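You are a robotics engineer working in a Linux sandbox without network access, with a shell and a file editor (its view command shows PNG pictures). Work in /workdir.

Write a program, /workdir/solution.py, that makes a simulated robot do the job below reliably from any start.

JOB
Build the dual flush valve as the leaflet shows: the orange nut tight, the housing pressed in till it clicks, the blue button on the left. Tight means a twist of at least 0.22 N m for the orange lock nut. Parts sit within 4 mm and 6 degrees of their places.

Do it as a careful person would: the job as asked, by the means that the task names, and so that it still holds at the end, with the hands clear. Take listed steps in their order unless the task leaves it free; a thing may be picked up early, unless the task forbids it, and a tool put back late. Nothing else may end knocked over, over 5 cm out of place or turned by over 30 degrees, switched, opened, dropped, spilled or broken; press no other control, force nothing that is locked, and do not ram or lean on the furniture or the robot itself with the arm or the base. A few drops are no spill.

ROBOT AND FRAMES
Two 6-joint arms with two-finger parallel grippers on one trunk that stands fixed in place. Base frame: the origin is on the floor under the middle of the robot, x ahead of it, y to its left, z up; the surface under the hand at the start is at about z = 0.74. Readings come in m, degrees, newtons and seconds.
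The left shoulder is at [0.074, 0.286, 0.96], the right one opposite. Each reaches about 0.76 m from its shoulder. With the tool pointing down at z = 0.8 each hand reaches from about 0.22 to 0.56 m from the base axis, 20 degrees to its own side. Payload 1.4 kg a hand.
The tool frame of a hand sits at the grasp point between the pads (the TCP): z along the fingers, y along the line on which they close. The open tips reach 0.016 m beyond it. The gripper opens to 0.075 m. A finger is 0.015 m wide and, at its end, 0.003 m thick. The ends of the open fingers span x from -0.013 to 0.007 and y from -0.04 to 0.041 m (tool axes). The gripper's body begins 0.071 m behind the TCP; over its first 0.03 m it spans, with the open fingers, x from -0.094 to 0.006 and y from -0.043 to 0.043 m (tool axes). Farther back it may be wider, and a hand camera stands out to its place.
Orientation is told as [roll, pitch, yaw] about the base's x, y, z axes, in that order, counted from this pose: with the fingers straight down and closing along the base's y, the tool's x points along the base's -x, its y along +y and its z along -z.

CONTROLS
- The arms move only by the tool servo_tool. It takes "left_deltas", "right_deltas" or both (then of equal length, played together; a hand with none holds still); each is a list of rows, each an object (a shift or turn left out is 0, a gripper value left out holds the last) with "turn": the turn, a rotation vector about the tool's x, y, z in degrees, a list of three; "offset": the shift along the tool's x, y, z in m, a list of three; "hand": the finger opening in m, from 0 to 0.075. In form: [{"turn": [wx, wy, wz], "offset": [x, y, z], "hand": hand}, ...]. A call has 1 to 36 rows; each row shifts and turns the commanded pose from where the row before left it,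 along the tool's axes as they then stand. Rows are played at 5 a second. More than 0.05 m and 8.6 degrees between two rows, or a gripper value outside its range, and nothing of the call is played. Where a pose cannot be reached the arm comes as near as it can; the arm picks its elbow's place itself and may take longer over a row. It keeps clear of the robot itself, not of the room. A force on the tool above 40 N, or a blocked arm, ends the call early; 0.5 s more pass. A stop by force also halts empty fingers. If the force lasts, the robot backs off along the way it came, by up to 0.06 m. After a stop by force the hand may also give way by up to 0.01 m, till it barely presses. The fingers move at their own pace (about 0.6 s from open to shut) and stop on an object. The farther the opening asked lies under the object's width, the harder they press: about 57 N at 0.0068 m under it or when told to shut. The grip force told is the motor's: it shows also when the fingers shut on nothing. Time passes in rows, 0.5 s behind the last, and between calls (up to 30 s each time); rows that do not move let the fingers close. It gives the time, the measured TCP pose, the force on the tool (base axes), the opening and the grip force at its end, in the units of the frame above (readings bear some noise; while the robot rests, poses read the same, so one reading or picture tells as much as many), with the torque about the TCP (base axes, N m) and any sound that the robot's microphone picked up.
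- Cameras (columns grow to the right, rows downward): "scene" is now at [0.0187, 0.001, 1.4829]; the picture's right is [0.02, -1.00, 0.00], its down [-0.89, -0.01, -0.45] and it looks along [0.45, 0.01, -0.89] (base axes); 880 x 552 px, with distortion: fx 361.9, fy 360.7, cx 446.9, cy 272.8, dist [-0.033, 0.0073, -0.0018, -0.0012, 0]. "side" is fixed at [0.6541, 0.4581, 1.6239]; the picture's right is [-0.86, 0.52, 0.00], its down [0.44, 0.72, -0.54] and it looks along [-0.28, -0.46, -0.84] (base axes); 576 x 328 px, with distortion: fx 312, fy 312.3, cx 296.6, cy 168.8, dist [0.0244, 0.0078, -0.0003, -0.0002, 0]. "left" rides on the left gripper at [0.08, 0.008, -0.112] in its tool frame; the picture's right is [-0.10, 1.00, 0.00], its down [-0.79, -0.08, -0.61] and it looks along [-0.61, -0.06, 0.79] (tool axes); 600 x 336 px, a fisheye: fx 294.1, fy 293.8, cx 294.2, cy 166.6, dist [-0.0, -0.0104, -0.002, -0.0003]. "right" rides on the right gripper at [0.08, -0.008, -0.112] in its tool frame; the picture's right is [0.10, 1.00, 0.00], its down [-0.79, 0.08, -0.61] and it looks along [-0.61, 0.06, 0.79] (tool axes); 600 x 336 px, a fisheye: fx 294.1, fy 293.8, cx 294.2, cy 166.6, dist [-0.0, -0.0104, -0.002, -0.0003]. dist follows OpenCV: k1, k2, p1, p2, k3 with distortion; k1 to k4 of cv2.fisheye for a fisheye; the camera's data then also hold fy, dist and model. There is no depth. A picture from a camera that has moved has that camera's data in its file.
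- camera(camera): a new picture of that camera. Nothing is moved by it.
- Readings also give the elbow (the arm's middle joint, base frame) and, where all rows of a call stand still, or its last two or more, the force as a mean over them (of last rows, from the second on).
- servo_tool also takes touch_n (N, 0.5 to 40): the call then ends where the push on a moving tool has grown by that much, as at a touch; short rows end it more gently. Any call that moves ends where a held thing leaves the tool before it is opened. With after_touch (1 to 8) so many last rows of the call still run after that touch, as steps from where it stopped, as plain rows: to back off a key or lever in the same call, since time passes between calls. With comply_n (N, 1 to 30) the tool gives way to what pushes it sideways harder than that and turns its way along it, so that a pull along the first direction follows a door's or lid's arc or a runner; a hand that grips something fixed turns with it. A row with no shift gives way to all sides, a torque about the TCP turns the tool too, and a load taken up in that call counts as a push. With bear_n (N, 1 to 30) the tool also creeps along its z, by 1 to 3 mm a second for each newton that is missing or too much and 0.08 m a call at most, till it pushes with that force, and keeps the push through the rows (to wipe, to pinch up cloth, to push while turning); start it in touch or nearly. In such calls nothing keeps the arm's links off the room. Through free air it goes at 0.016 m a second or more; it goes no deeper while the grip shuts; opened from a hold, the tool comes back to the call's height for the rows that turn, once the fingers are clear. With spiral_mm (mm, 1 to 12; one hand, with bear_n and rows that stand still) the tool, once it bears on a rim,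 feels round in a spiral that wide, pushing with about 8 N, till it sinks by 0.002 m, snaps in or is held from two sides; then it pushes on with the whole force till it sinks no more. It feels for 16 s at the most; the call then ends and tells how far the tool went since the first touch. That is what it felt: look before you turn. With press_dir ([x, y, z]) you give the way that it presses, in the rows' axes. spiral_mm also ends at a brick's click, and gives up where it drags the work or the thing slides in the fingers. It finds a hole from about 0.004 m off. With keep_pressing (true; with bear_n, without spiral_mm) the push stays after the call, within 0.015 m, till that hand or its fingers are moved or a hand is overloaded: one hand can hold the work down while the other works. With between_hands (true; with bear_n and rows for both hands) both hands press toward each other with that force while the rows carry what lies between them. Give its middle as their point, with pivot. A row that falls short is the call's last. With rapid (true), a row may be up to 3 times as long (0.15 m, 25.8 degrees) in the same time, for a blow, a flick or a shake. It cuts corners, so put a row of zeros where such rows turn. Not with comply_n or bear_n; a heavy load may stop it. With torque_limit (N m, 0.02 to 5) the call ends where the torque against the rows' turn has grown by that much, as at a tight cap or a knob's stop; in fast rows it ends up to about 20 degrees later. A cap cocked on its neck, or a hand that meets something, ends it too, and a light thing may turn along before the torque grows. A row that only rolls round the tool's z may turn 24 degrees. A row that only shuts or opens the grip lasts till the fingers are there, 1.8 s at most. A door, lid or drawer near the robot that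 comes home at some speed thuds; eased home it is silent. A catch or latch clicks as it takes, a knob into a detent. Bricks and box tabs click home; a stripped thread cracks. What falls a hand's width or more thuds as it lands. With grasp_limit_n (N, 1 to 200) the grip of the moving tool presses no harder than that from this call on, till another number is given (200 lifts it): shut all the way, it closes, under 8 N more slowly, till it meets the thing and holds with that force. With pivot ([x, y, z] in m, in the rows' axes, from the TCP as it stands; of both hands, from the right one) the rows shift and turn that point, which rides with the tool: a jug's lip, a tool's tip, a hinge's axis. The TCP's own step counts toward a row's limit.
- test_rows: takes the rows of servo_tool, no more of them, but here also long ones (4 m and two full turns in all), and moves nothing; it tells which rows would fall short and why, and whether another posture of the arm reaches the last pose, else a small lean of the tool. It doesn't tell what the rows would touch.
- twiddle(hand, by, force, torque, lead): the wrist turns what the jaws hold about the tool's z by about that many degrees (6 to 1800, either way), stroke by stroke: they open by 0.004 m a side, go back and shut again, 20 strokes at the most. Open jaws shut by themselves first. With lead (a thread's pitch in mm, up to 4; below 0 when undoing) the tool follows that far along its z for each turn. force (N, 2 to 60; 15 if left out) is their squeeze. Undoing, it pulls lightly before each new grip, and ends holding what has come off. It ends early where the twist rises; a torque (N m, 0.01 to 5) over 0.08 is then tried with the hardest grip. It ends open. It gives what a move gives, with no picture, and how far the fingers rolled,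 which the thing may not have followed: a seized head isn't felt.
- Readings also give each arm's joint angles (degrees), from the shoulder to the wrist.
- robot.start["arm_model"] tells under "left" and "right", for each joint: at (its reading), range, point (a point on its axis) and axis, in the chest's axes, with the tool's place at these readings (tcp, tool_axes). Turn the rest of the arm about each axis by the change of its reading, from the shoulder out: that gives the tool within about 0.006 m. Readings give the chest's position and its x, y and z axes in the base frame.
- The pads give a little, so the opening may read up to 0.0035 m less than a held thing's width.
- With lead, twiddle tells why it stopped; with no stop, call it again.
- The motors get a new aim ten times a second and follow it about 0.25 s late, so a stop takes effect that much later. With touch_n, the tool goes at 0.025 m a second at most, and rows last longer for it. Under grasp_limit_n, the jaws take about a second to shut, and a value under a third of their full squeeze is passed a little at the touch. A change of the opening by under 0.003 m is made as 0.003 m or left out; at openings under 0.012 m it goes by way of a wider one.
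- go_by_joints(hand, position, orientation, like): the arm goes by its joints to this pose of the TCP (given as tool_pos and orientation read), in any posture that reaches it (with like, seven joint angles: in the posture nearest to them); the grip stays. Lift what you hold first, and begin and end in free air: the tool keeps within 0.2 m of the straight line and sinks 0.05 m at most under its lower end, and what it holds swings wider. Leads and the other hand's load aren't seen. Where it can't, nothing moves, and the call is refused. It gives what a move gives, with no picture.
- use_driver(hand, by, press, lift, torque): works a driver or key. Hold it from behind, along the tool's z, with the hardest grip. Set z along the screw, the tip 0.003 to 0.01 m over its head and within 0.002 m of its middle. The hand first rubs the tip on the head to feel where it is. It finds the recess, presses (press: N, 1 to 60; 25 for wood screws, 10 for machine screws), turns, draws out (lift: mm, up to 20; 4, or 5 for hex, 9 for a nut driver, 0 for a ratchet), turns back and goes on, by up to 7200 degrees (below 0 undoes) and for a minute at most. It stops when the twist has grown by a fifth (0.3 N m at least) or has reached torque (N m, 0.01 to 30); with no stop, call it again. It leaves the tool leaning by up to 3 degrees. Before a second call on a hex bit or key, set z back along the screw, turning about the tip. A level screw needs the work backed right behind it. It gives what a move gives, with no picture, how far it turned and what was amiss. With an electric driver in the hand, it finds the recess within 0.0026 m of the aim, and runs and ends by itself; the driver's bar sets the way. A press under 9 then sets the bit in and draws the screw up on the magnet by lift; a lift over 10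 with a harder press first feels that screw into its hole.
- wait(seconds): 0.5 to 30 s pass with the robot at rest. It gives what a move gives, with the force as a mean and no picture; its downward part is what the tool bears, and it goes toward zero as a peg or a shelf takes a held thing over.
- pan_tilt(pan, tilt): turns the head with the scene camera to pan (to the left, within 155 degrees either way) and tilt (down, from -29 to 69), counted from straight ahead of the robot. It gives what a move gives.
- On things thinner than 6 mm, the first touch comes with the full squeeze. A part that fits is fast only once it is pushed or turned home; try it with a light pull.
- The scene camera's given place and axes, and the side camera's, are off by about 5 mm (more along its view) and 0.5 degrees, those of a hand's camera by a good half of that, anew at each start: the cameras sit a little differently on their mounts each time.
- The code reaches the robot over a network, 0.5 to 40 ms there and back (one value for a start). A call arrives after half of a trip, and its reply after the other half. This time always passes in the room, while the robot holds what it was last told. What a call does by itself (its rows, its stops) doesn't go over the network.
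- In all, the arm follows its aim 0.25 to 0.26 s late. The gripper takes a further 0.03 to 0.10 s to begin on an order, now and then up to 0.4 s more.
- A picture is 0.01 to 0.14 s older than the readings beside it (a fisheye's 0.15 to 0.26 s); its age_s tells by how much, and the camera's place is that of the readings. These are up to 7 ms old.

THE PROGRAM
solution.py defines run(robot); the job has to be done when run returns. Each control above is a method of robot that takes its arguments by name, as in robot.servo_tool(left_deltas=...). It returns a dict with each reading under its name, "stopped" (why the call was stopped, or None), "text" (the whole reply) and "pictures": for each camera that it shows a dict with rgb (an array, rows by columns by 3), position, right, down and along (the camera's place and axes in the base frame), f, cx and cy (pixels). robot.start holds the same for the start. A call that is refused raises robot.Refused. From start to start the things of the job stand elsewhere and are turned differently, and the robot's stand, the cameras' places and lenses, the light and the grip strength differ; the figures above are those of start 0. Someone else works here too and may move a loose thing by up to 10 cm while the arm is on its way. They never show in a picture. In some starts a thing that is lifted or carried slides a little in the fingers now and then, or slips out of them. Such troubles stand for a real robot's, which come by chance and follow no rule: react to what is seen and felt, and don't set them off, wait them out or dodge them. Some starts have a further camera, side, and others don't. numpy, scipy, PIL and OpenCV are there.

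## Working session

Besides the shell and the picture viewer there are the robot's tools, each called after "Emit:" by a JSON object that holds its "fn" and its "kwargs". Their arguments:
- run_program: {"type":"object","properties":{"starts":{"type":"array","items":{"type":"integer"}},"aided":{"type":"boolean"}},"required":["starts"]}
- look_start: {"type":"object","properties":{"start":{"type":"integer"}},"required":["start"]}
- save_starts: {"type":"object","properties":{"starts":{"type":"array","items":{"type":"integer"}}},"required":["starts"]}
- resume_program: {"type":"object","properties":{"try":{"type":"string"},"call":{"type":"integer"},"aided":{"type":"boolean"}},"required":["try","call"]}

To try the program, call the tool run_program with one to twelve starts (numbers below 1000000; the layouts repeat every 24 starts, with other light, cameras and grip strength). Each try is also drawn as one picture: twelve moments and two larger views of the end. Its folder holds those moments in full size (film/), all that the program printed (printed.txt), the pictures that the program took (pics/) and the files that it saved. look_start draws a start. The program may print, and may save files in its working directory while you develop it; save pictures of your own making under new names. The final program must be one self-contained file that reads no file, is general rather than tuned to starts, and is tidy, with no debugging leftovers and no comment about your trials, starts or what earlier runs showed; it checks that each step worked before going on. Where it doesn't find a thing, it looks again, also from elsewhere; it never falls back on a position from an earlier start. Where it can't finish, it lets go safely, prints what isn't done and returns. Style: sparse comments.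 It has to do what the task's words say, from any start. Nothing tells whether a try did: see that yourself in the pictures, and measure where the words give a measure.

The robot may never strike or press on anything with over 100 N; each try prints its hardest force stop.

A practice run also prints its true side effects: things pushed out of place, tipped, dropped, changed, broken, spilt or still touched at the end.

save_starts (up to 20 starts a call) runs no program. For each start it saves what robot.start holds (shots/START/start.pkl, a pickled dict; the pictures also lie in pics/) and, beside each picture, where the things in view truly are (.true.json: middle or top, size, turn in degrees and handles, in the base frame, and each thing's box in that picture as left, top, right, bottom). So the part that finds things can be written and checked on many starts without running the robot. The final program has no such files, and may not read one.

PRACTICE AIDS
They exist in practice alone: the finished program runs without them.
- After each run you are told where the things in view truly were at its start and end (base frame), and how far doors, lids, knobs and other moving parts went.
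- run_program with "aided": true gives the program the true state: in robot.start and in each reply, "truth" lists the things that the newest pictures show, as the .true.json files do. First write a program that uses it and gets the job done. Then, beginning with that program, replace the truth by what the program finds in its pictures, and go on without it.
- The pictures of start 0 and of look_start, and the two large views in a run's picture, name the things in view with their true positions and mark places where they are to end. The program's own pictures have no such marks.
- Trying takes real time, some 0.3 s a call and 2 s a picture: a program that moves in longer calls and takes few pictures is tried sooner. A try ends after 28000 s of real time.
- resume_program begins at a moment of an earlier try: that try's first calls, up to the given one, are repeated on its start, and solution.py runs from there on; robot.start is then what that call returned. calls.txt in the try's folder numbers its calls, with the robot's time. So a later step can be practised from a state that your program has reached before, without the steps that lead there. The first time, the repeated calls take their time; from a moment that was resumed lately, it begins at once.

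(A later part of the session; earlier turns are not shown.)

Emit:
{"fn": "run_program", "kwargs": {"starts": [51,52,53,54,55,56,58,59,61,65,66,68], "aided": true}}

```text
start 51: the program ran to its end; ended at 2403 s after 1359 calls; force stops 0; side effects: none; picture: runs/023_start51/film.png
truly, at the start (base frame, m): red valve seal middle [0.264, 0.146, 0.756], turned -44.0 degrees; overflow tube middle [0.519, -0.165, 0.789], turned 166.0 degrees; green valve float middle [0.226, 0.298, 0.755], turned 117.0 degrees; blue valve float middle [0.379, 0.113, 0.764], turned 129.0 degrees; float cage middle [0.326, 0.348, 0.79], turned -113.0 degrees; bridge leg middle [0.475, -0.26, 0.817], turned -90.0 degrees; bridge leg middle [0.475, -0.32, 0.817], turned -90.0 degrees; valve bridge middle [0.307, -0.302, 0.754], turned -164.0 degrees; blue push button middle [0.522, -0.099, 0.773], turned 140.0 degrees; green push button middle [0.413, -0.196, 0.773], turned 119.0 degrees; orange lock nut middle [0.382, 0.2, 0.758], turned -140.0 degrees; button housing middle [0.265, -0.125, 0.761], turned 50.0 degrees; flush valve outlet middle [0.41, -0.02, 0.784], turned -90.0 degrees; black work board middle [0.39, -0.02, 0.757], turned -90.0 degrees; valve leaflet middle [0.678, -0.077, 0.873], turned -91.0 degrees
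truly, at the end (base frame, m): red valve seal middle [0.411, -0.019, 0.787], turned -72.0 degrees; overflow tube middle [0.41, -0.019, 0.835], turned -165.0 degrees; green valve float middle [0.41, -0.02, 0.811], turned -152.0 degrees; blue valve float middle [0.41, -0.02, 0.836], turned 115.0 degrees; float cage middle [0.411, -0.02, 0.826], turned -171.0 degrees; bridge leg middle [0.41, 0.025, 0.836], turned -31.0 degrees; bridge leg middle [0.41, -0.065, 0.836], turned -47.0 degrees; valve bridge middle [0.41, -0.02, 0.895], turned -90.0 degrees; blue push button middle [0.41, -0.006, 0.903], turned -179.0 degrees; green push button middle [0.41, -0.033, 0.903], turned 180.0 degrees; orange lock nut middle [0.41, -0.02, 0.782], turned -163.0 degrees; button housing middle [0.41, -0.02, 0.905], turned 90.0 degrees; flush valve outlet middle [0.41, -0.02, 0.784], turned -90.0 degrees; black work board middle [0.39, -0.02, 0.757], turned -90.0 degrees
The overflow tube: it does not go home.
The nut is tight: 0.46 N m beyond the idle twist.
The bridge: it is not where it was.
The blue button: it does not go in.
The valve is built.

start 52: the program ran to its end; ended at 1910 s after 1022 calls; force stops 0; side effects: none; picture: runs/023_start52/film.png
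truly, at the start (base frame, m): red valve seal middle [0.378, -0.078, 0.756], turned -54.0 degrees; overflow tube middle [0.409, 0.145, 0.789], turned 104.0 degrees; green valve float middle [0.612, 0.227, 0.759], turned 170.0 degrees; blue valve float middle [0.476, 0.044, 0.764], turned -78.0 degrees; float cage middle [0.41, 0.263, 0.79], turned 2.0 degrees; bridge leg middle [0.575, -0.31, 0.817], turned -90.0 degrees; bridge leg middle [0.575, -0.37, 0.817], turned -90.0 degrees; valve bridge middle [0.482, -0.417, 0.754], turned -147.0 degrees; blue push button middle [0.462, -0.189, 0.773], turned 73.0 degrees; green push button middle [0.618, -0.256, 0.773], turned 11.0 degrees; orange lock nut middle [0.535, 0.226, 0.758], turned 77.0 degrees; button housing middle [0.361, -0.306, 0.761], turned 64.0 degrees; flush valve outlet middle [0.51, -0.07, 0.784], turned -90.0 degrees; black work board middle [0.49, -0.07, 0.757], turned -90.0 degrees
truly, at the end (base frame, m): red valve seal middle [0.511, -0.07, 0.787], turned -86.0 degrees; overflow tube middle [0.51, -0.07, 0.835], turned 94.0 degrees; green valve float middle [0.509, -0.071, 0.811], turned 130.0 degrees; blue valve float middle [0.511, -0.07, 0.836], turned -87.0 degrees; float cage middle [0.51, -0.07, 0.826], turned -43.0 degrees; bridge leg middle [0.51, -0.025, 0.836], turned -75.0 degrees; bridge leg middle [0.511, -0.115, 0.836], turned -60.0 degrees; valve bridge middle [0.511, -0.07, 0.896], turned -89.0 degrees; blue push button middle [0.511, -0.056, 0.903], turned 90.0 degrees; green push button middle [0.511, -0.084, 0.903], turned 91.0 degrees; orange lock nut middle [0.51, -0.07, 0.782], turned 38.0 degrees; button housing middle [0.511, -0.07, 0.905], turned 91.0 degrees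; black work board middle [0.49, -0.07, 0.757], turned -90.0 degrees; flush valve outlet middle [0.51, -0.07, 0.784], turned -90.0 degrees
The red seal: it is not where it was.
The nut is tight: 0.49 N m beyond the idle twist.
The green button: it does not go in.
The valve is built.

start 53: the program ran to its end; ended at 2816 s after 1758 calls; force stops 0; side effects: none; picture: runs/023_start53/film.png
truly, at the start (base frame, m): red valve seal middle [0.584, 0.286, 0.756], turned 20.0 degrees; overflow tube middle [0.3, 0.218, 0.789], turned 177.0 degrees; green valve float middle [0.318, 0.349, 0.759], turned 29.0 degrees; blue valve float middle [0.389, 0.451, 0.764], turned 173.0 degrees; float cage middle [0.566, 0.115, 0.79], turned -116.0 degrees; bridge leg middle [0.525, -0.11, 0.817], turned -90.0 degrees; bridge leg middle [0.525, -0.17, 0.817], turned -90.0 degrees; valve bridge middle [0.582, -0.215, 0.754], turned -77.0 degrees; blue push button middle [0.488, 0.003, 0.773], turned 159.0 degrees; green push button middle [0.506, -0.06, 0.773], turned 88.0 degrees; orange lock nut middle [0.395, 0.273, 0.758], turned -2.0 degrees; button housing middle [0.276, -0.097, 0.752], turned -96.0 degrees; flush valve outlet middle [0.46, 0.13, 0.784], turned -90.0 degrees; black work board middle [0.44, 0.13, 0.757], turned -90.0 degrees
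truly, at the end (base frame, m): red valve seal middle [0.46, 0.13, 0.787], turned 5.0 degrees; overflow tube middle [0.46, 0.13, 0.835], turned 178.0 degrees; green valve float middle [0.459, 0.13, 0.811], turned -2.0 degrees; blue valve float middle [0.46, 0.13, 0.836], turned 129.0 degrees; float cage middle [0.46, 0.131, 0.826], turned -117.0 degrees; bridge leg middle [0.46, 0.175, 0.836], turned -42.0 degrees; bridge leg middle [0.46, 0.085, 0.836], turned -59.0 degrees; valve bridge middle [0.46, 0.13, 0.895], turned -90.0 degrees; blue push button middle [0.46, 0.144, 0.903], turned -180.0 degrees; green push button middle [0.46, 0.115, 0.903], turned 0.0 degrees; orange lock nut middle [0.46, 0.13, 0.782], turned -23.0 degrees; button housing middle [0.46, 0.13, 0.905], turned -90.0 degrees; flush valve outlet middle [0.46, 0.13, 0.784], turned -90.0 degrees; black work board middle [0.44, 0.13, 0.757], turned -90.0 degrees
The nut is tight: 0.48 N m beyond the idle twist.
The bridge: there is no way to grip it.
The bridge: it cannot be set in as it is held.
The button housing: it does not go in.
The valve is built.

start 54: the program ran to its end; ended at 1911 s after 1033 calls; force stops 0; side effects: none; picture: runs/023_start54/film.png
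truly, at the start (base frame, m): red valve seal middle [0.579, 0.105, 0.756], turned 174.0 degrees; overflow tube middle [0.499, 0.155, 0.789], turned 180.0 degrees; green valve float middle [0.442, 0.085, 0.759], turned 151.0 degrees; blue valve float middle [0.3, -0.016, 0.764], turned 172.0 degrees; float cage middle [0.293, 0.175, 0.79], turned -57.0 degrees; bridge leg middle [0.525, -0.31, 0.817], turned -90.0 degrees; bridge leg middle [0.525, -0.37, 0.817], turned -90.0 degrees; valve bridge middle [0.339, -0.346, 0.754], turned 80.0 degrees; blue push button middle [0.568, -0.09, 0.773], turned -83.0 degrees; green push button middle [0.563, -0.25, 0.773], turned -10.0 degrees; orange lock nut middle [0.482, 0.278, 0.758], turned -47.0 degrees; button housing middle [0.346, -0.225, 0.761], turned -149.0 degrees; flush valve outlet middle [0.46, -0.07, 0.784], turned -90.0 degrees; black work board middle [0.44, -0.07, 0.757], turned -90.0 degrees
truly, at the end (base frame, m): red valve seal middle [0.46, -0.07, 0.787], turned 136.0 degrees; overflow tube middle [0.459, -0.071, 0.835], turned 147.0 degrees; green valve float middle [0.459, -0.07, 0.811], turned 135.0 degrees; blue valve float middle [0.459, -0.07, 0.836], turned 141.0 degrees; float cage middle [0.46, -0.07, 0.826], turned -89.0 degrees; bridge leg middle [0.46, -0.025, 0.836], turned -31.0 degrees; bridge leg middle [0.46, -0.115, 0.836], turned -76.0 degrees; valve bridge middle [0.46, -0.07, 0.895], turned 90.0 degrees; blue push button middle [0.46, -0.056, 0.903], turned 0.0 degrees; green push button middle [0.46, -0.084, 0.903], turned 90.0 degrees; orange lock nut middle [0.46, -0.07, 0.782], turned -100.0 degrees; button housing middle [0.46, -0.07, 0.905], turned -90.0 degrees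; flush valve outlet middle [0.46, -0.07, 0.784], turned -90.0 degrees; black work board middle [0.44, -0.07, 0.757], turned -90.0 degrees
The red seal: the way is out of reach.
The nut is tight: 0.49 N m beyond the idle twist.
The valve is built.

start 55: the program ran to its end; ended at 2660 s after 1655 calls; force stops 0; side effects: none; picture: runs/023_start55/film.png
truly, at the start (base frame, m): red valve seal middle [0.461, 0.44, 0.756], turned 55.0 degrees; overflow tube middle [0.379, 0.109, 0.789], turned 137.0 degrees; green valve float middle [0.466, 0.254, 0.759], turned 168.0 degrees; blue valve float middle [0.398, 0.469, 0.764], turned 50.0 degrees; float cage middle [0.572, 0.433, 0.79], turned -102.0 degrees; bridge leg middle [0.575, -0.11, 0.817], turned -90.0 degrees; bridge leg middle [0.575, -0.17, 0.817], turned -90.0 degrees; valve bridge middle [0.565, -0.268, 0.753], turned 117.0 degrees; blue push button middle [0.621, 0.024, 0.773], turned -113.0 degrees; green push button middle [0.489, -0.018, 0.773], turned 141.0 degrees; orange lock nut middle [0.389, 0.357, 0.758], turned -83.0 degrees; button housing middle [0.363, -0.116, 0.761], turned -22.0 degrees; flush valve outlet middle [0.51, 0.13, 0.784], turned -90.0 degrees; black work board middle [0.49, 0.13, 0.757], turned -90.0 degrees
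truly, at the end (base frame, m): red valve seal middle [0.51, 0.13, 0.787], turned 19.0 degrees; overflow tube middle [0.51, 0.13, 0.835], turned 155.0 degrees; green valve float middle [0.51, 0.13, 0.811], turned 157.0 degrees; blue valve float middle [0.511, 0.129, 0.836], turned 12.0 degrees; float cage middle [0.511, 0.13, 0.826], turned -133.0 degrees; bridge leg middle [0.51, 0.175, 0.836], turned -79.0 degrees; bridge leg middle [0.51, 0.085, 0.836], turned -59.0 degrees; valve bridge middle [0.51, 0.129, 0.895], turned -91.0 degrees; blue push button middle [0.51, 0.143, 0.903], turned 179.0 degrees; green push button middle [0.51, 0.116, 0.903], turned 180.0 degrees; orange lock nut middle [0.51, 0.13, 0.782], turned -136.0 degrees; button housing middle [0.51, 0.129, 0.905], turned -91.0 degrees; flush valve outlet middle [0.51, 0.13, 0.784], turned -90.0 degrees; black work board middle [0.49, 0.13, 0.757], turned -90.0 degrees
The nut is tight: 0.49 N m beyond the idle twist.
The button housing: it does not go in.
The valve is built.

start 56: the program ran to its end; ended at 3801 s after 1706 calls; force stops 0; side effects: none; picture: runs/023_start56/film.png
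truly, at the start (base frame, m): red valve seal middle [0.517, 0.353, 0.756], turned 171.0 degrees; overflow tube middle [0.309, 0.312, 0.789], turned 115.0 degrees; green valve float middle [0.398, 0.242, 0.759], turned 92.0 degrees; blue valve float middle [0.267, 0.153, 0.764], turned 74.0 degrees; float cage middle [0.241, 0.351, 0.79], turned 151.0 degrees; bridge leg middle [0.475, -0.16, 0.817], turned -90.0 degrees; bridge leg middle [0.475, -0.22, 0.817], turned -90.0 degrees; valve bridge middle [0.338, -0.184, 0.754], turned -71.0 degrees; blue push button middle [0.533, 0.058, 0.773], turned 120.0 degrees; green push button middle [0.494, -0.018, 0.773], turned 47.0 degrees; orange lock nut middle [0.379, 0.383, 0.758], turned -106.0 degrees; button housing middle [0.283, -0.054, 0.761], turned -27.0 degrees; flush valve outlet middle [0.41, 0.08, 0.784], turned -90.0 degrees; black work board middle [0.39, 0.08, 0.757], turned -90.0 degrees; valve leaflet middle [0.68, 0.069, 0.873], turned -91.0 degrees
truly, at the end (base frame, m): red valve seal middle [0.41, 0.079, 0.787], turned 111.0 degrees; overflow tube middle [0.41, 0.08, 0.835], turned 77.0 degrees; green valve float middle [0.41, 0.08, 0.811], turned 75.0 degrees; blue valve float middle [0.41, 0.08, 0.836], turned 35.0 degrees; float cage middle [0.41, 0.079, 0.826], turned 129.0 degrees; bridge leg middle [0.41, 0.124, 0.836], turned -29.0 degrees; bridge leg middle [0.41, 0.034, 0.836], turned -59.0 degrees; valve bridge middle [0.41, 0.08, 0.895], turned -90.0 degrees; blue push button middle [0.557, 0.069, 0.752], turned 109.0 degrees; green push button middle [0.494, -0.018, 0.773], turned 47.0 degrees; orange lock nut middle [0.41, 0.079, 0.782], turned -163.0 degrees; button housing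 middle [0.41, 0.08, 0.905], turned -90.0 degrees
The red seal: the left arm was held up: stopped in row 11 (left hand): the held thing left the tool; the commanded pose is now the measured one.
The nut is tight: 0.45 N m beyond the idle twist.
The blue button: it is not where it was.
The blue button: it was not found.
The blue button: it was not found.
The blue button: it was not found.
The blue button: it was not found.
The blue button: it was not found.
The blue button: it was not found.
 self.command(aims, rest, **options)
  File "solution.py", line 2254, in g
    r=f(self,*a,**k)
  File "solution.py", line 708, in command
    reply = self.robot.servo_tool(**{self.hand + "_deltas": rows[i:i + 36]}, **options)
  File "solution.py", line 2244, in g
    if _S['clock']>3800: raise RuntimeError('time cap')
                         ^^^^^^^^^^^^^^^^^^^^^^^^^^^^^^
RuntimeError: time cap

start 58: the program ran to its end; ended at 3589 s after 1750 calls; force stops 0; side effects: none; picture: runs/023_start58/film.png
truly, at the start (base frame, m): red valve seal middle [0.359, 0.053, 0.756], turned -20.0 degrees; overflow tube middle [0.417, 0.231, 0.789], turned 106.0 degrees; green valve float middle [0.552, 0.394, 0.759], turned -105.0 degrees; blue valve float middle [0.453, 0.455, 0.764], turned 78.0 degrees; float cage middle [0.32, 0.429, 0.79], turned -152.0 degrees; bridge leg middle [0.525, -0.16, 0.817], turned -90.0 degrees; bridge leg middle [0.525, -0.22, 0.817], turned -90.0 degrees; valve bridge middle [0.416, -0.203, 0.754], turned -11.0 degrees; blue push button middle [0.478, -0.064, 0.773], turned -115.0 degrees; green push button middle [0.489, -0.11, 0.773], turned -146.0 degrees; orange lock nut middle [0.413, 0.373, 0.758], turned 44.0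 degrees; button housing middle [0.315, -0.105, 0.761], turned -8.0 degrees; flush valve outlet middle [0.46, 0.08, 0.784], turned -90.0 degrees; black work board middle [0.44, 0.08, 0.757], turned -90.0 degrees
truly, at the end (base frame, m): red valve seal middle [0.461, 0.08, 0.787], turned 2.0 degrees; overflow tube middle [0.461, 0.081, 0.835], turned 70.0 degrees; green valve float middle [0.461, 0.08, 0.811], turned -147.0 degrees; blue valve float middle [0.461, 0.08, 0.836], turned 32.0 degrees; float cage middle [0.461, 0.079, 0.826], turned 148.0 degrees; bridge leg middle [0.461, 0.125, 0.836], turned -79.0 degrees; bridge leg middle [0.461, 0.035, 0.836], turned -47.0 degrees; valve bridge middle [0.461, 0.08, 0.895], turned 90.0 degrees; blue push button middle [0.462, 0.094, 0.903], turned -90.0 degrees; green push button middle [0.339, 0.1, 0.773], turned 171.0 degrees; orange lock nut middle [0.461, 0.08, 0.782], turned -22.0 degrees; button housing middle [0.461, 0.08, 0.905], turned 90.0 degrees; flush valve outlet middle [0.461, 0.08, 0.784], turned -90.0 degrees; black work board middle [0.44, 0.08, 0.757], turned -90.0 degrees
The overflow tube: it does not go home.
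The overflow tube: it does not go home.
The orange nut: it is not where it was.
The nut is tight: 0.52 N m beyond the idle twist.
The bridge: its guides are not in place.
The button housing: it does not go in.
The green button: it cannot be set in as it is held.
The green button: it is not where it was.
The green button: there is no way to grip it.
The green button: there is no way to grip it.
The green button: there is no way to grip it.
The green button: there is no way to grip it.
The green button: there is no way to grip it.
The green button: there is no way to grip it.
The green button: there is no way to grip it.
Stopped: the green button could not be finished. Not done: green button.

start 59: the program ran to its end; ended at 2277 s after 1369 calls; force stops 0; side effects: none; picture: runs/023_start59/film.png
truly, at the start (base frame, m): red valve seal middle [0.288, -0.012, 0.756], turned 167.0 degrees; overflow tube middle [0.555, 0.377, 0.78], turned -13.0 degrees; green valve float middle [0.247, 0.058, 0.759], turned -166.0 degrees; blue valve float middle [0.421, 0.234, 0.764], turned -64.0 degrees; float cage middle [0.292, 0.418, 0.79], turned 180.0 degrees; bridge leg middle [0.475, -0.16, 0.817], turned -90.0 degrees; bridge leg middle [0.475, -0.22, 0.817], turned -90.0 degrees; valve bridge middle [0.321, -0.208, 0.754], turned 18.0 degrees; blue push button middle [0.537, 0.012, 0.773], turned 167.0 degrees; green push button middle [0.424, -0.095, 0.773], turned 22.0 degrees; orange lock nut middle [0.426, 0.428, 0.758], turned -67.0 degrees; button housing middle [0.341, -0.103, 0.761], turned -4.0 degrees; flush valve outlet middle [0.41, 0.08, 0.784], turned -90.0 degrees; black work board middle [0.39, 0.08, 0.757], turned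 -90.0 degrees; valve leaflet middle [0.688, 0.024, 0.873], turned -91.0 degrees
truly, at the end (base frame, m): red valve seal middle [0.41, 0.08, 0.787], turned -173.0 degrees; overflow tube middle [0.41, 0.08, 0.835], turned -62.0 degrees; green valve float middle [0.41, 0.08, 0.811], turned 161.0 degrees; blue valve float middle [0.41, 0.08, 0.836], turned -83.0 degrees; float cage middle [0.409, 0.08, 0.826], turned 122.0 degrees; bridge leg middle [0.41, 0.125, 0.836], turned -73.0 degrees; bridge leg middle [0.41, 0.035, 0.836], turned -59.0 degrees; valve bridge middle [0.41, 0.079, 0.895], turned 90.0 degrees; blue push button middle [0.411, 0.094, 0.903], turned 180.0 degrees; green push button middle [0.41, 0.066, 0.903], turned 89.0 degrees; orange lock nut middle [0.41, 0.08, 0.782], turned -118.0 degrees; button housing middle [0.41, 0.079, 0.905], turned -90.0 degrees; flush valve outlet middle [0.41, 0.08, 0.784], turned -90.0 degrees; black work board middle [0.39, 0.08, 0.757], turned -90.0 degrees
The nut is tight: 0.55 N m beyond the idle twist.
The left leg: it is not in its place.
The bridge: it cannot be set in as it is held.
The valve is built.

start 61: the program ran to its end; ended at 2736 s after 1187 calls; force stops 0; side effects: none; picture: runs/023_start61/film.png
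truly, at the start (base frame, m): red valve seal middle [0.31, 0.117, 0.756], turned 79.0 degrees; overflow tube middle [0.244, 0.327, 0.789], turned -145.0 degrees; green valve float middle [0.394, 0.405, 0.759], turned -93.0 degrees; blue valve float middle [0.429, 0.224, 0.764], turned 49.0 degrees; float cage middle [0.267, 0.198, 0.79], turned -40.0 degrees; bridge leg middle [0.475, -0.21, 0.817], turned -90.0 degrees; bridge leg middle [0.475, -0.27, 0.817], turned -90.0 degrees; valve bridge middle [0.358, -0.177, 0.754], turned -54.0 degrees; blue push button middle [0.407, -0.078, 0.773], turned -114.0 degrees; green push button middle [0.471, -0.175, 0.773], turned -36.0 degrees; orange lock nut middle [0.46, 0.425, 0.758], turned -13.0 degrees; button housing middle [0.223, -0.163, 0.754], turned -104.0 degrees; flush valve outlet middle [0.41, 0.03, 0.784], turned -90.0 degrees; black work board middle [0.39, 0.03, 0.757], turned -90.0 degrees; valve leaflet middle [0.672, 0.071, 0.873], turned -85.0 degrees
truly, at the end (base frame, m): red valve seal middle [0.41, 0.03, 0.787], turned 70.0 degrees; overflow tube middle [0.41, 0.031, 0.835], turned 157.0 degrees; green valve float middle [0.409, 0.031, 0.811], turned -155.0 degrees; blue valve float middle [0.409, 0.031, 0.836], turned 16.0 degrees; float cage middle [0.41, 0.03, 0.826], turned -52.0 degrees; bridge leg middle [0.41, 0.076, 0.836], turned -31.0 degrees; bridge leg middle [0.41, -0.015, 0.836], turned -47.0 degrees; valve bridge middle [0.41, 0.03, 0.895], turned -90.0 degrees; blue push button middle [0.407, -0.078, 0.773], turned -114.0 degrees; green push button middle [0.471, -0.175, 0.773], turned -36.0 degrees; orange lock nut middle [0.41, 0.03, 0.782], turned -91.0 degrees; button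 housing middle [0.215, -0.169, 0.754], turned -98.0 degrees; flush valve outlet middle [0.41, 0.03, 0.784], turned -90.0 degrees; black work board middle [0.39, 0.03, 0.757], turned -90.0 degrees
The nut is tight: 0.53 N m beyond the idle twist.
The right leg: there is no way to grip it.
The bridge: its guides are not in place.
The button housing: the right arm was held up: stopped in row 9 (right hand): the held thing left the tool; the commanded pose is now the measured one.
The button housing: the fingers missed it.
The button housing: the fingers missed it.
The button housing: it is not where it was.
The button housing: there is no way to grip it.
The button housing: there is no way to grip it.
The button housing: the fingers missed it.
The button housing: the fingers missed it.
The button housing: the way is out of reach.
Stopped: the button housing could not be finished. Not done: button housing, blue button, green button.

start 65: the program ran to its end; ended at 1861 s after 985 calls; force stops 0; side effects: none; picture: runs/023_start65/film.png
truly, at the start (base frame, m): red valve seal middle [0.407, -0.153, 0.756], turned 3.0 degrees; overflow tube middle [0.475, 0.372, 0.752], turned 168.0 degrees; green valve float middle [0.467, 0.08, 0.759], turned 55.0 degrees; blue valve float middle [0.404, 0.284, 0.764], turned 57.0 degrees; float cage middle [0.317, 0.09, 0.786], turned 122.0 degrees; bridge leg middle [0.575, -0.31, 0.817], turned -90.0 degrees; bridge leg middle [0.575, -0.37, 0.817], turned -90.0 degrees; valve bridge middle [0.366, -0.019, 0.754], turned 108.0 degrees; blue push button middle [0.544, -0.173, 0.773], turned -160.0 degrees; green push button middle [0.633, -0.311, 0.773], turned -164.0 degrees; orange lock nut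 middle [0.482, 0.254, 0.758], turned -104.0 degrees; button housing middle [0.355, -0.272, 0.761], turned 12.0 degrees; flush valve outlet middle [0.51, -0.07, 0.784], turned -90.0 degrees; black work board middle [0.49, -0.07, 0.757], turned -90.0 degrees
truly, at the end (base frame, m): red valve seal middle [0.51, -0.07, 0.787], turned -6.0 degrees; overflow tube middle [0.509, -0.07, 0.835], turned -169.0 degrees; green valve float middle [0.509, -0.07, 0.811], turned 35.0 degrees; blue valve float middle [0.508, -0.07, 0.836], turned 46.0 degrees; float cage middle [0.509, -0.07, 0.826], turned 90.0 degrees; bridge leg middle [0.51, -0.025, 0.836], turned -90.0 degrees; bridge leg middle [0.51, -0.115, 0.836], turned -75.0 degrees; valve bridge middle [0.51, -0.07, 0.895], turned 90.0 degrees; blue push button middle [0.51, -0.056, 0.903], turned 180.0 degrees; green push button middle [0.511, -0.084, 0.903], turned -90.0 degrees; orange lock nut middle [0.51, -0.07, 0.782], turned -155.0 degrees; button housing middle [0.51, -0.07, 0.905], turned 90.0 degrees; black work board middle [0.49, -0.07, 0.757], turned -90.0 degrees; flush valve outlet middle [0.51, -0.07, 0.784], turned -90.0 degrees
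The overflow tube: it cannot be set in as it is held.
The nut is tight: 0.53 N m beyond the idle twist.
The valve is built.

start 66: the program ran to its end; ended at 2497 s after 1433 calls; force stops 0; side effects: none; picture: runs/023_start66/film.png
truly, at the start (base frame, m): red valve seal middle [0.476, 0.452, 0.756], turned -112.0 degrees; overflow tube middle [0.382, 0.293, 0.789], turned -56.0 degrees; green valve float middle [0.363, 0.121, 0.759], turned -154.0 degrees; blue valve float middle [0.349, 0.201, 0.764], turned 35.0 degrees; float cage middle [0.334, 0.395, 0.79], turned 26.0 degrees; bridge leg middle [0.525, -0.11, 0.817], turned -90.0 degrees; bridge leg middle [0.525, -0.17, 0.817], turned -90.0 degrees; valve bridge middle [0.537, -0.266, 0.753], turned 9.0 degrees; blue push button middle [0.525, -0.008, 0.773], turned 48.0 degrees; green push button middle [0.378, -0.025, 0.773], turned 57.0 degrees; orange lock nut middle [0.375, 0.483, 0.758], turned -7.0 degrees; button housing middle [0.31, -0.096, 0.761], turned 162.0 degrees; flush valve outlet middle [0.46, 0.13, 0.784], turned -90.0 degrees; black work board middle [0.44, 0.13, 0.757], turned -90.0 degrees
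truly, at the end (base frame, m): red valve seal middle [0.459, 0.131, 0.787], turned -164.0 degrees; overflow tube middle [0.459, 0.13, 0.835], turned -84.0 degrees; green valve float middle [0.458, 0.13, 0.811], turned -156.0 degrees; blue valve float middle [0.459, 0.13, 0.836], turned 22.0 degrees; float cage middle [0.459, 0.13, 0.826], turned -20.0 degrees; bridge leg middle [0.459, 0.175, 0.836], turned -59.0 degrees; bridge leg middle [0.46, 0.085, 0.836], turned -59.0 degrees; valve bridge middle [0.459, 0.13, 0.895], turned 90.0 degrees; blue push button middle [0.459, 0.144, 0.903], turned 0.0 degrees; green push button middle [0.459, 0.116, 0.903], turned 0.0 degrees; orange lock nut middle [0.46, 0.13, 0.782], turned -71.0 degrees; button housing middle [0.459, 0.13, 0.905], turned 90.0 degrees; flush valve outlet middle [0.46, 0.13, 0.784], turned -90.0 degrees; black work board middle [0.44, 0.13, 0.757], turned -90.0 degrees
The red seal: it is not where it was.
The overflow tube: it does not go home.
The nut is tight: 0.51 N m beyond the idle twist.
The button housing: the left arm was held up: no room.
The blue button: it cannot be set in as it is held.
The valve is built.

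start 68: the program ran to its end; ended at 2070 s after 1117 calls; force stops 0; side effects: none; picture: runs/023_start68/film.png
truly, at the start (base frame, m): red valve seal middle [0.633, 0.147, 0.756], turned 66.0 degrees; overflow tube middle [0.532, -0.185, 0.789], turned -55.0 degrees; green valve float middle [0.416, 0.043, 0.759], turned -29.0 degrees; blue valve float middle [0.324, 0.147, 0.76], turned 87.0 degrees; float cage middle [0.521, 0.134, 0.79], turned -104.0 degrees; bridge leg middle [0.575, -0.31, 0.817], turned -90.0 degrees; bridge leg middle [0.575, -0.37, 0.817], turned -90.0 degrees; valve bridge middle [0.395, -0.145, 0.754], turned -71.0 degrees; blue push button middle [0.575, -0.185, 0.773], turned -90.0 degrees; green push button middle [0.53, -0.348, 0.773], turned -22.0 degrees; orange lock nut middle [0.515, 0.257, 0.758], turned -2.0 degrees; button housing middle [0.355, -0.335, 0.761], turned 81.0 degrees; flush valve outlet middle [0.51, -0.07, 0.784], turned -90.0 degrees; black work board middle [0.49, -0.07, 0.757], turned -90.0 degrees
truly, at the end (base frame, m): red valve seal middle [0.51, -0.07, 0.787], turned 33.0 degrees; overflow tube middle [0.51, -0.07, 0.835], turned -43.0 degrees; green valve float middle [0.509, -0.07, 0.811], turned -43.0 degrees; blue valve float middle [0.509, -0.07, 0.836], turned 59.0 degrees; float cage middle [0.51, -0.069, 0.826], turned -133.0 degrees; bridge leg middle [0.51, -0.025, 0.836], turned -89.0 degrees; bridge leg middle [0.51, -0.115, 0.836], turned -57.0 degrees; valve bridge middle [0.51, -0.07, 0.895], turned -90.0 degrees; blue push button middle [0.51, -0.056, 0.903], turned -90.0 degrees; green push button middle [0.511, -0.084, 0.903], turned 91.0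 degrees; orange lock nut middle [0.51, -0.07, 0.782], turned -39.0 degrees; button housing middle [0.51, -0.07, 0.905], turned 90.0 degrees; black work board middle [0.49, -0.07, 0.757], turned -90.0 degrees; flush valve outlet middle [0.51, -0.07, 0.784], turned -90.0 degrees
The red seal: the way is out of reach.
The red seal: the right arm was held up: stopped in row 7 (right hand): the held thing left the tool; the commanded pose is now the measured one.
The nut is tight: 0.56 N m beyond the idle twist.
The green button: it does not go in.
The valve is built.
```

```bash
cd /workdir
cat dev/l.sh; for s in 56 58 61; do echo == $s; grep -n "TROUBLE" runs/023_start$s/log.txt | cut -c1-120 | head -14; done
```

```text
#!/bin/bash
# l.sh RUN from to [grep -v pattern]
awk -v a=${2:-0} -v b=${3:-99999} '($1+0>=a && $1+0<=b)' /workdir/runs/$1/log.txt | grep -v "CHECKP\|^$\|${4:-XXXX}" | sed 's/  */ /g; s/\[ /[/g; s/\. /  /g; s/\.\]/]/g; s/-0 /0 /g; s/  */ /g; s/ [0-9]*s / /; s/true mid/T/; s/ push $//; s/glide \(left\|right\) miss/g/' | cut -c1-${W:-150}
== 56
65:  48  142s TROUBLE the left arm was held up: stopped in row 11 (left hand): the held thing left the tool; the command
1176: 940 1756s TROUBLE it is not where it was
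1285:1067 2094s TROUBLE it was not found
1393:1193 2432s TROUBLE it was not found
1502:1319 2769s TROUBLE it was not found
1611:1445 3107s TROUBLE it was not found
1719:1571 3442s TROUBLE it was not found
1827:1697 3777s TROUBLE it was not found
== 58
201: 175  321s TROUBLE it does not go home
291: 251  445s TROUBLE it does not go home
602: 466  833s TROUBLE it is not where it was
1190: 886 1736s TROUBLE its guides are not in place
1605:1233 2233s TROUBLE it does not go in
1836:1397 2505s TROUBLE it cannot be set in as it is held
1864:1417 2560s TROUBLE it is not where it was
1909:1465 2695s TROUBLE there is no way to grip it
1953:1512 2837s TROUBLE there is no way to grip it
1997:1559 2978s TROUBLE there is no way to grip it
2041:1607 3130s TROUBLE there is no way to grip it
2085:1654 3272s TROUBLE there is no way to grip it
2129:1701 3413s TROUBLE there is no way to grip it
2173:1748 3564s TROUBLE there is no way to grip it
== 61
872: 613 1227s TROUBLE there is no way to grip it
1081: 788 1596s TROUBLE its guides are not in place
1212: 888 1784s TROUBLE the right arm was held up: stopped in row 9 (right hand): the held thing left the tool; the comm
1271: 955 1989s TROUBLE the fingers missed it
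1295: 974 2045s TROUBLE the fingers missed it
1313: 986 2093s TROUBLE it is not where it was
1360:1033 2246s TROUBLE there is no way to grip it
1406:1080 2408s TROUBLE there is no way to grip it
1462:1146 2614s TROUBLE the fingers missed it
1484:1172 2678s TROUBLE the fingers missed it
1504:1185 2724s TROUBLE the way is out of reach
1506:1185 2724s TROUBLE the button housing could not be finished
```

```bash
cd /workdir && cat src/g_plan.py
```

```text
# ---------------------------------------------------------------- free space

TABLE = Shape().box(1500, 1500, 600, TABLE_Z / MM)
TRUNK = Shape().box(300, 600, 600, 890, (-123, 0)).tube(40, 800, 1500, 0, (0, 0))
SHOULDERS = Shape().tube(70, 860, 1010, 0, (60, 300)).tube(70, 860, 1010, 0, (60, -300))
WALLS = Shape().box(900, 100, -200, 900, (0, 692)).box(900, 100, -200, 900, (0, -730))
LEAFLET, LEAFLET_FOOT = Shape().box(4, 330, 0, 330), Shape().box(60, 222, -20, 60, (205, 0))
UNSEEN = Shape().box(220, 500, 0, 140)
RAISE = np.array([0, -1.0, 0, 1.0, 0, 0])
TRAVEL_GAP = 22 * MM


class Space:
    """The obstacles that one arm has to mind, as they stand now."""

    def __init__(self, scene, arm, other=True, moved=None):
        self.arm = arm
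        places = {part: part.pose for part in scene.parts if part.parent and part.parent not in scene.arms}
        places.update(moved or {})
        self.solids = [(thing.shape, thing.pose) for thing in (scene.board, scene.outlet)]
        self.solids += [(part.shape, place) for part, place in places.items() if place is not None]
        self.solids += [(TABLE, HERE), (TRUNK, HERE), (WALLS, scene.board.pose)]
        self.solids += [(LEAFLET, scene.board.pose @ pose((0.145, 0, -0.009), rot((0, 32 * DEG, 0))))]
        if scene.blind:
            self.solids.append((UNSEEN, scene.board.pose))
        self.solids = [(shape, inv(place), apply(place, shape.middle)) for shape, place in self.solids]
        self.rival = self.outline(arm.other, arm.other.q, arm.other.width) if other else None

    @staticmethod
    def outline(arm, q, width):
        balls = arm.balls(q, width)
        if arm.held:
            skin = apply(arm.true(q) @ arm.held.local, arm.held.shape.skin)
            balls = np.vstack([np.c_[skin, np.zeros(len(skin))], balls])
        return balls

    def clearance(self, q, width, loaded=True, enough=30 * MM):
        balls = self.outline(self.arm, q, width) if loaded else self.arm.balls(q, width)
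        points, radii = balls[:, :3], balls[:, 3]
        least = min(enough, (SHOULDERS.distance(points[:-LINKS]) - radii[:-LINKS]).min())
        for shape, back, middle in self.solids:
            near = np.linalg.norm(points - middle, axis=1) - radii < shape.radius + least
            if near.any():
                least = min(least, (shape.distance(apply(back, points[near])) - radii[near]).min())
        if self.rival is not None:
            apart = cdist(points[::-2], self.rival[::-2, :3]) - radii[::-2, None] - self.rival[::-2, 3]
            least = min(least, apart.min() - 25 * MM)
        return least

    def climbs(self, q):
        """Lists of readings that lead up from q, the shortest first."""
        tool = self.arm.true(q)
        top = self.arm.solve(raised(tool, self.arm.headroom(tool, 70 * MM)), 0)
        ways = [[q, q + angle * RAISE] for angle in np.radians([0, 6, 14, 24, 34])]
        return ways + [[q, top, top + angle * RAISE] for angle in np.radians([0, 10, 24]) if top is not None]

    def route(self, goal, margin=TRAVEL_GAP):
        """A path of readings to goal that rises as far as it takes to keep clear, or None."""
        arm = self.arm
        ends = [(arm.true(q)[:2, 3], self.clearance(q, arm.width)) for q in (arm.q, goal)]
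        pairs = product(enumerate(self.climbs(arm.q)), enumerate(self.climbs(goal)))
        for (_, up), (_, down) in sorted(pairs, key=lambda pair: pair[0][0] + pair[1][0]):
            corners = np.clip(up + down[::-1], *(LIMITS.T + [[2 * DEG], [-2 * DEG]]))
            path = np.vstack([between(p, q) for p, q in zip(corners, corners[1:])])
            for q in path[np.argsort(np.arange(len(path)) % 5, kind="stable")]:
                here = arm.true(q)[:2, 3]
                need = min(margin, *(free + 0.2 * np.linalg.norm(here - end) - 3 * MM for end, free in ends))
                if self.clearance(q, arm.width) < need:
                    break
            else:
                return path
        return None


def between(a, b):
    """Readings from a to b, one for each row, that start and end gently."""
    size = np.max(np.abs(b - a) / np.radians([4, 3.5, 4, 6, 7, 10]))
    share = np.linspace(0, 1, int(1.4 * size + 2.5) if size > 0.02 else 1)[1:, None]
    return a + (b - a) * (0.4 * share + 0.3 * (1 - np.cos(np.pi * share)))


def awkward(q):
    """How far a posture is from a comfortable one."""
    slack = np.minimum(q - LIMITS[:, 0], LIMITS[:, 1] - q) / np.radians([20, 20, 35, 14, 35, 25])
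    return 3 * np.sum(np.maximum(1 - slack, 0) ** 2) + 0.25 * (q[4] - np.pi / 2) ** 2 + 0.15 * q[5] ** 2


def viewpoint(space, target, distances, slopes, cost, ray=20 * DEG):
    """Readings that put target in the camera's clear view; cost(eye, azimuth) ranks them."""
    arm, options = space.arm, []
    for distance, slope, azimuth in product(distances, np.radians(slopes), np.radians(np.arange(-150, 151, 15))):
        eye = target - distance * (heading(azimuth) * np.sin(slope) - UP * np.cos(slope))
        turn = attitude(azimuth, slope - ray)
        q = arm.solve(pose(eye - turn @ arm.mount[:3, 3], turn), 2)
        if q is not None:
            options.append((awkward(q) + cost(eye, azimuth), q))
    for _, q in sorted(options, key=lambda option: option[0]):
        if space.clearance(q, OPEN) > TRAVEL_GAP:
            yield q


# ---------------------------------------------------------------- grasps

CONTACT = pose(np.array([-1, 0, 10]) * MM)
TAKE_GAP, GIVE_GAP = 14 * MM, 7 * MM
HOVER = 35 * MM
TILTS, ODD_TILTS = [-30, -15, 0, 10, 20, 30, 40, 50, 60, 75], [-90, -75, -60, -45, -38, 90]


def fits(space, tool, width, opening, lift, spare=1.6):
    """A cost for holding something of this width with the tool there, or None if there is no room."""
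    arm = space.arm
    q, above, over = (arm.solve(raised(tool, height), spare) for height in (0, 10 * MM, lift))
    if q is None or above is None or over is None:
        return None
    near = min(space.clearance(q, w, False, 3 * MM) for w in (width, opening))
    if near < (spare - 1.2) * 2 * MM:
        return None
    room = space.clearance(above, opening, False, 10 * MM)
    return None if room < 1.5 * spare * MM else 3 * (1 - room / (10 * MM)) ** 2 + (1 - near / (3 * MM)) ** 2


def ranked(arm, tools, tried=()):
    """Cost and pose of the tool poses that the arm reaches, the comfortable and untried ones first."""
    options = []
    for tool in tools:
        q = arm.solve(tool, 0.5)
        if q is not None:
            repeats = sum(other is arm and np.linalg.norm(gap(tool, old)[3:]) < 22 * DEG for other, old in tried)
            options.append((awkward(q) + repeats ** 2, tool))
    return sorted(options, key=lambda option: option[0])


def best_fit(space, options, *sizes):
    best = (np.inf, None)
    for cost, tool in options:
        if cost < best[0]:
            extra = fits(space, tool, *sizes)
            if extra is not None and cost + extra < best[0]:
                best = (cost + extra, tool)
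    return best


def plan_grasp(scene, part, goals, lift, spare, tilts=TILTS):
    """Arm, tool pose and width of the best grasp with which the part can also be set down at a goal, or None."""
    plans, top = [], apply(part.pose, part.shape.skin)[:, 2].max()
    rolls = np.radians([0, -5, 5] if spare < 1.5 and part.symmetry != ROUND else [0])
    for arm in scene.arms:
        space = Space(scene, arm, False, {part: None})
        for (rank, (height, width, azimuths)), tilt, roll in product(enumerate(part.grips), np.radians(tilts), rolls):
            point = UP * (height + 0.5 * width * abs(roll) + 6 * abs(np.sin(tilt)) * part.soft) * MM
            holds = [pose(point, rot(heading(a) * roll) @ attitude(a, tilt)) @ inv(CONTACT) for a in np.radians(azimuths)]
            for group in [holds] if part.symmetry in (ROUND, 4) else [[hold] for hold in holds]:
                takes = ranked(arm, [part.pose @ hold for hold in group], part.tried)
                gives = takes and ranked(arm, [spin @ group[0] for goal in goals for spin in part.spins(goal)])
                if gives:
                    base = 0.5 * (tilt - 15 * DEG) ** 2 + 25 * abs(roll) + 0.7 * rank
                    plans.append((base + takes[0][0] + gives[0][0], base, space, takes, gives, width * MM))
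    best = (np.inf, None)
    for least, base, space, takes, gives, width in sorted(plans, key=lambda plan: plan[0]):
        if least < best[0]:
            over = max(50 * MM, top - takes[0][1][2, 3] + 35 * MM)
            take, tool = best_fit(space, takes, width, min(width + TAKE_GAP, OPEN), over, spare)
            cost = base + take + (best_fit(space, gives, width, width + GIVE_GAP, lift, spare)[0] if take < best[0] else 0)
            if cost < best[0]:
                best = (cost, (space.arm, tool, width))
    return best[1]


def plan_setting(scene, part, spare=1.6):
    """The best grasp with which the part can be taken from where it is to its seat, or None."""
    goal = raised(scene.outlet.pose @ part.seat, part.drop)
    return plan_grasp(scene, part, [goal], part.entry - part.bottom - part.drop + HOVER, spare)


def plan_hold(space, part, place, lift):
    """The best tool pose that puts the held part at this place, turned as its symmetry allows, or None."""
    arm = space.arm
    options = ranked(arm, [spin @ inv(part.local) for spin in part.spins(place)])
    return best_fit(space, options, arm.width, min(arm.width + GIVE_GAP, OPEN), lift, 0.6)[1]


def free_spots(scene, part):
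    """Points on the board with room for the part, those before the outlet first."""
    spots = apply(scene.board.pose, np.array(list(product(range(-130, 71, 40), range(-320, 321, 40), [0]))) * MM)
    things = [scene.outlet] + [other for other in scene.parts if other.parent and other is not part]
    skins = [apply(thing.pose, thing.shape.skin) for thing in things] + [apply(scene.board.pose, np.c_[PEGS + HOLDERS, [0] * 4] * MM)]
    room = cdist(spots[:, :2], np.vstack(skins)[:, :2]).min(1)
    spots = spots[room > np.hypot(*part.shape.skin[:, :2].T).max() + 35 * MM]
    return sorted(spots, key=lambda spot: np.linalg.norm(spot[:2] - (0.36, scene.outlet.pose[1, 3] / 2)))


def berths(scene, part):
    """Places on the board from which the part can be taken to its seat: upright, and lying if it has fallen."""
    def handy(place):
        kept = part.parent, part.local
        part.attach(scene.board, place)
        plan = plan_setting(scene, part, 2.0)
        part.parent, part.local = kept
        return plan

    standing = [rot(UP * yaw) for yaw in np.arange(0, 2 * np.pi / part.symmetry - 0.01, 30 * DEG)]
    lying = [rot(UP * yaw) @ rot((0, 90 * DEG, 0)) for yaw in np.radians([0, 45, -45, 90, -90, 135, -135, 180])]
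    for turns in [standing, lying] if lean_of(part.pose) > 60 * DEG else [standing]:
        spots = free_spots(scene, part)[:20]
        yield from islice(filter(handy, (laid(part.shape.skin, turn, spot) for spot, turn in product(spots, turns))), 50)


def laid(points, turn, spot):
    """The pose with this turn at which the points rest on a spot."""
    points = points @ turn.T
    return pose(spot - (*points[:, :2].mean(0), points[:, 2].min()), turn)
```

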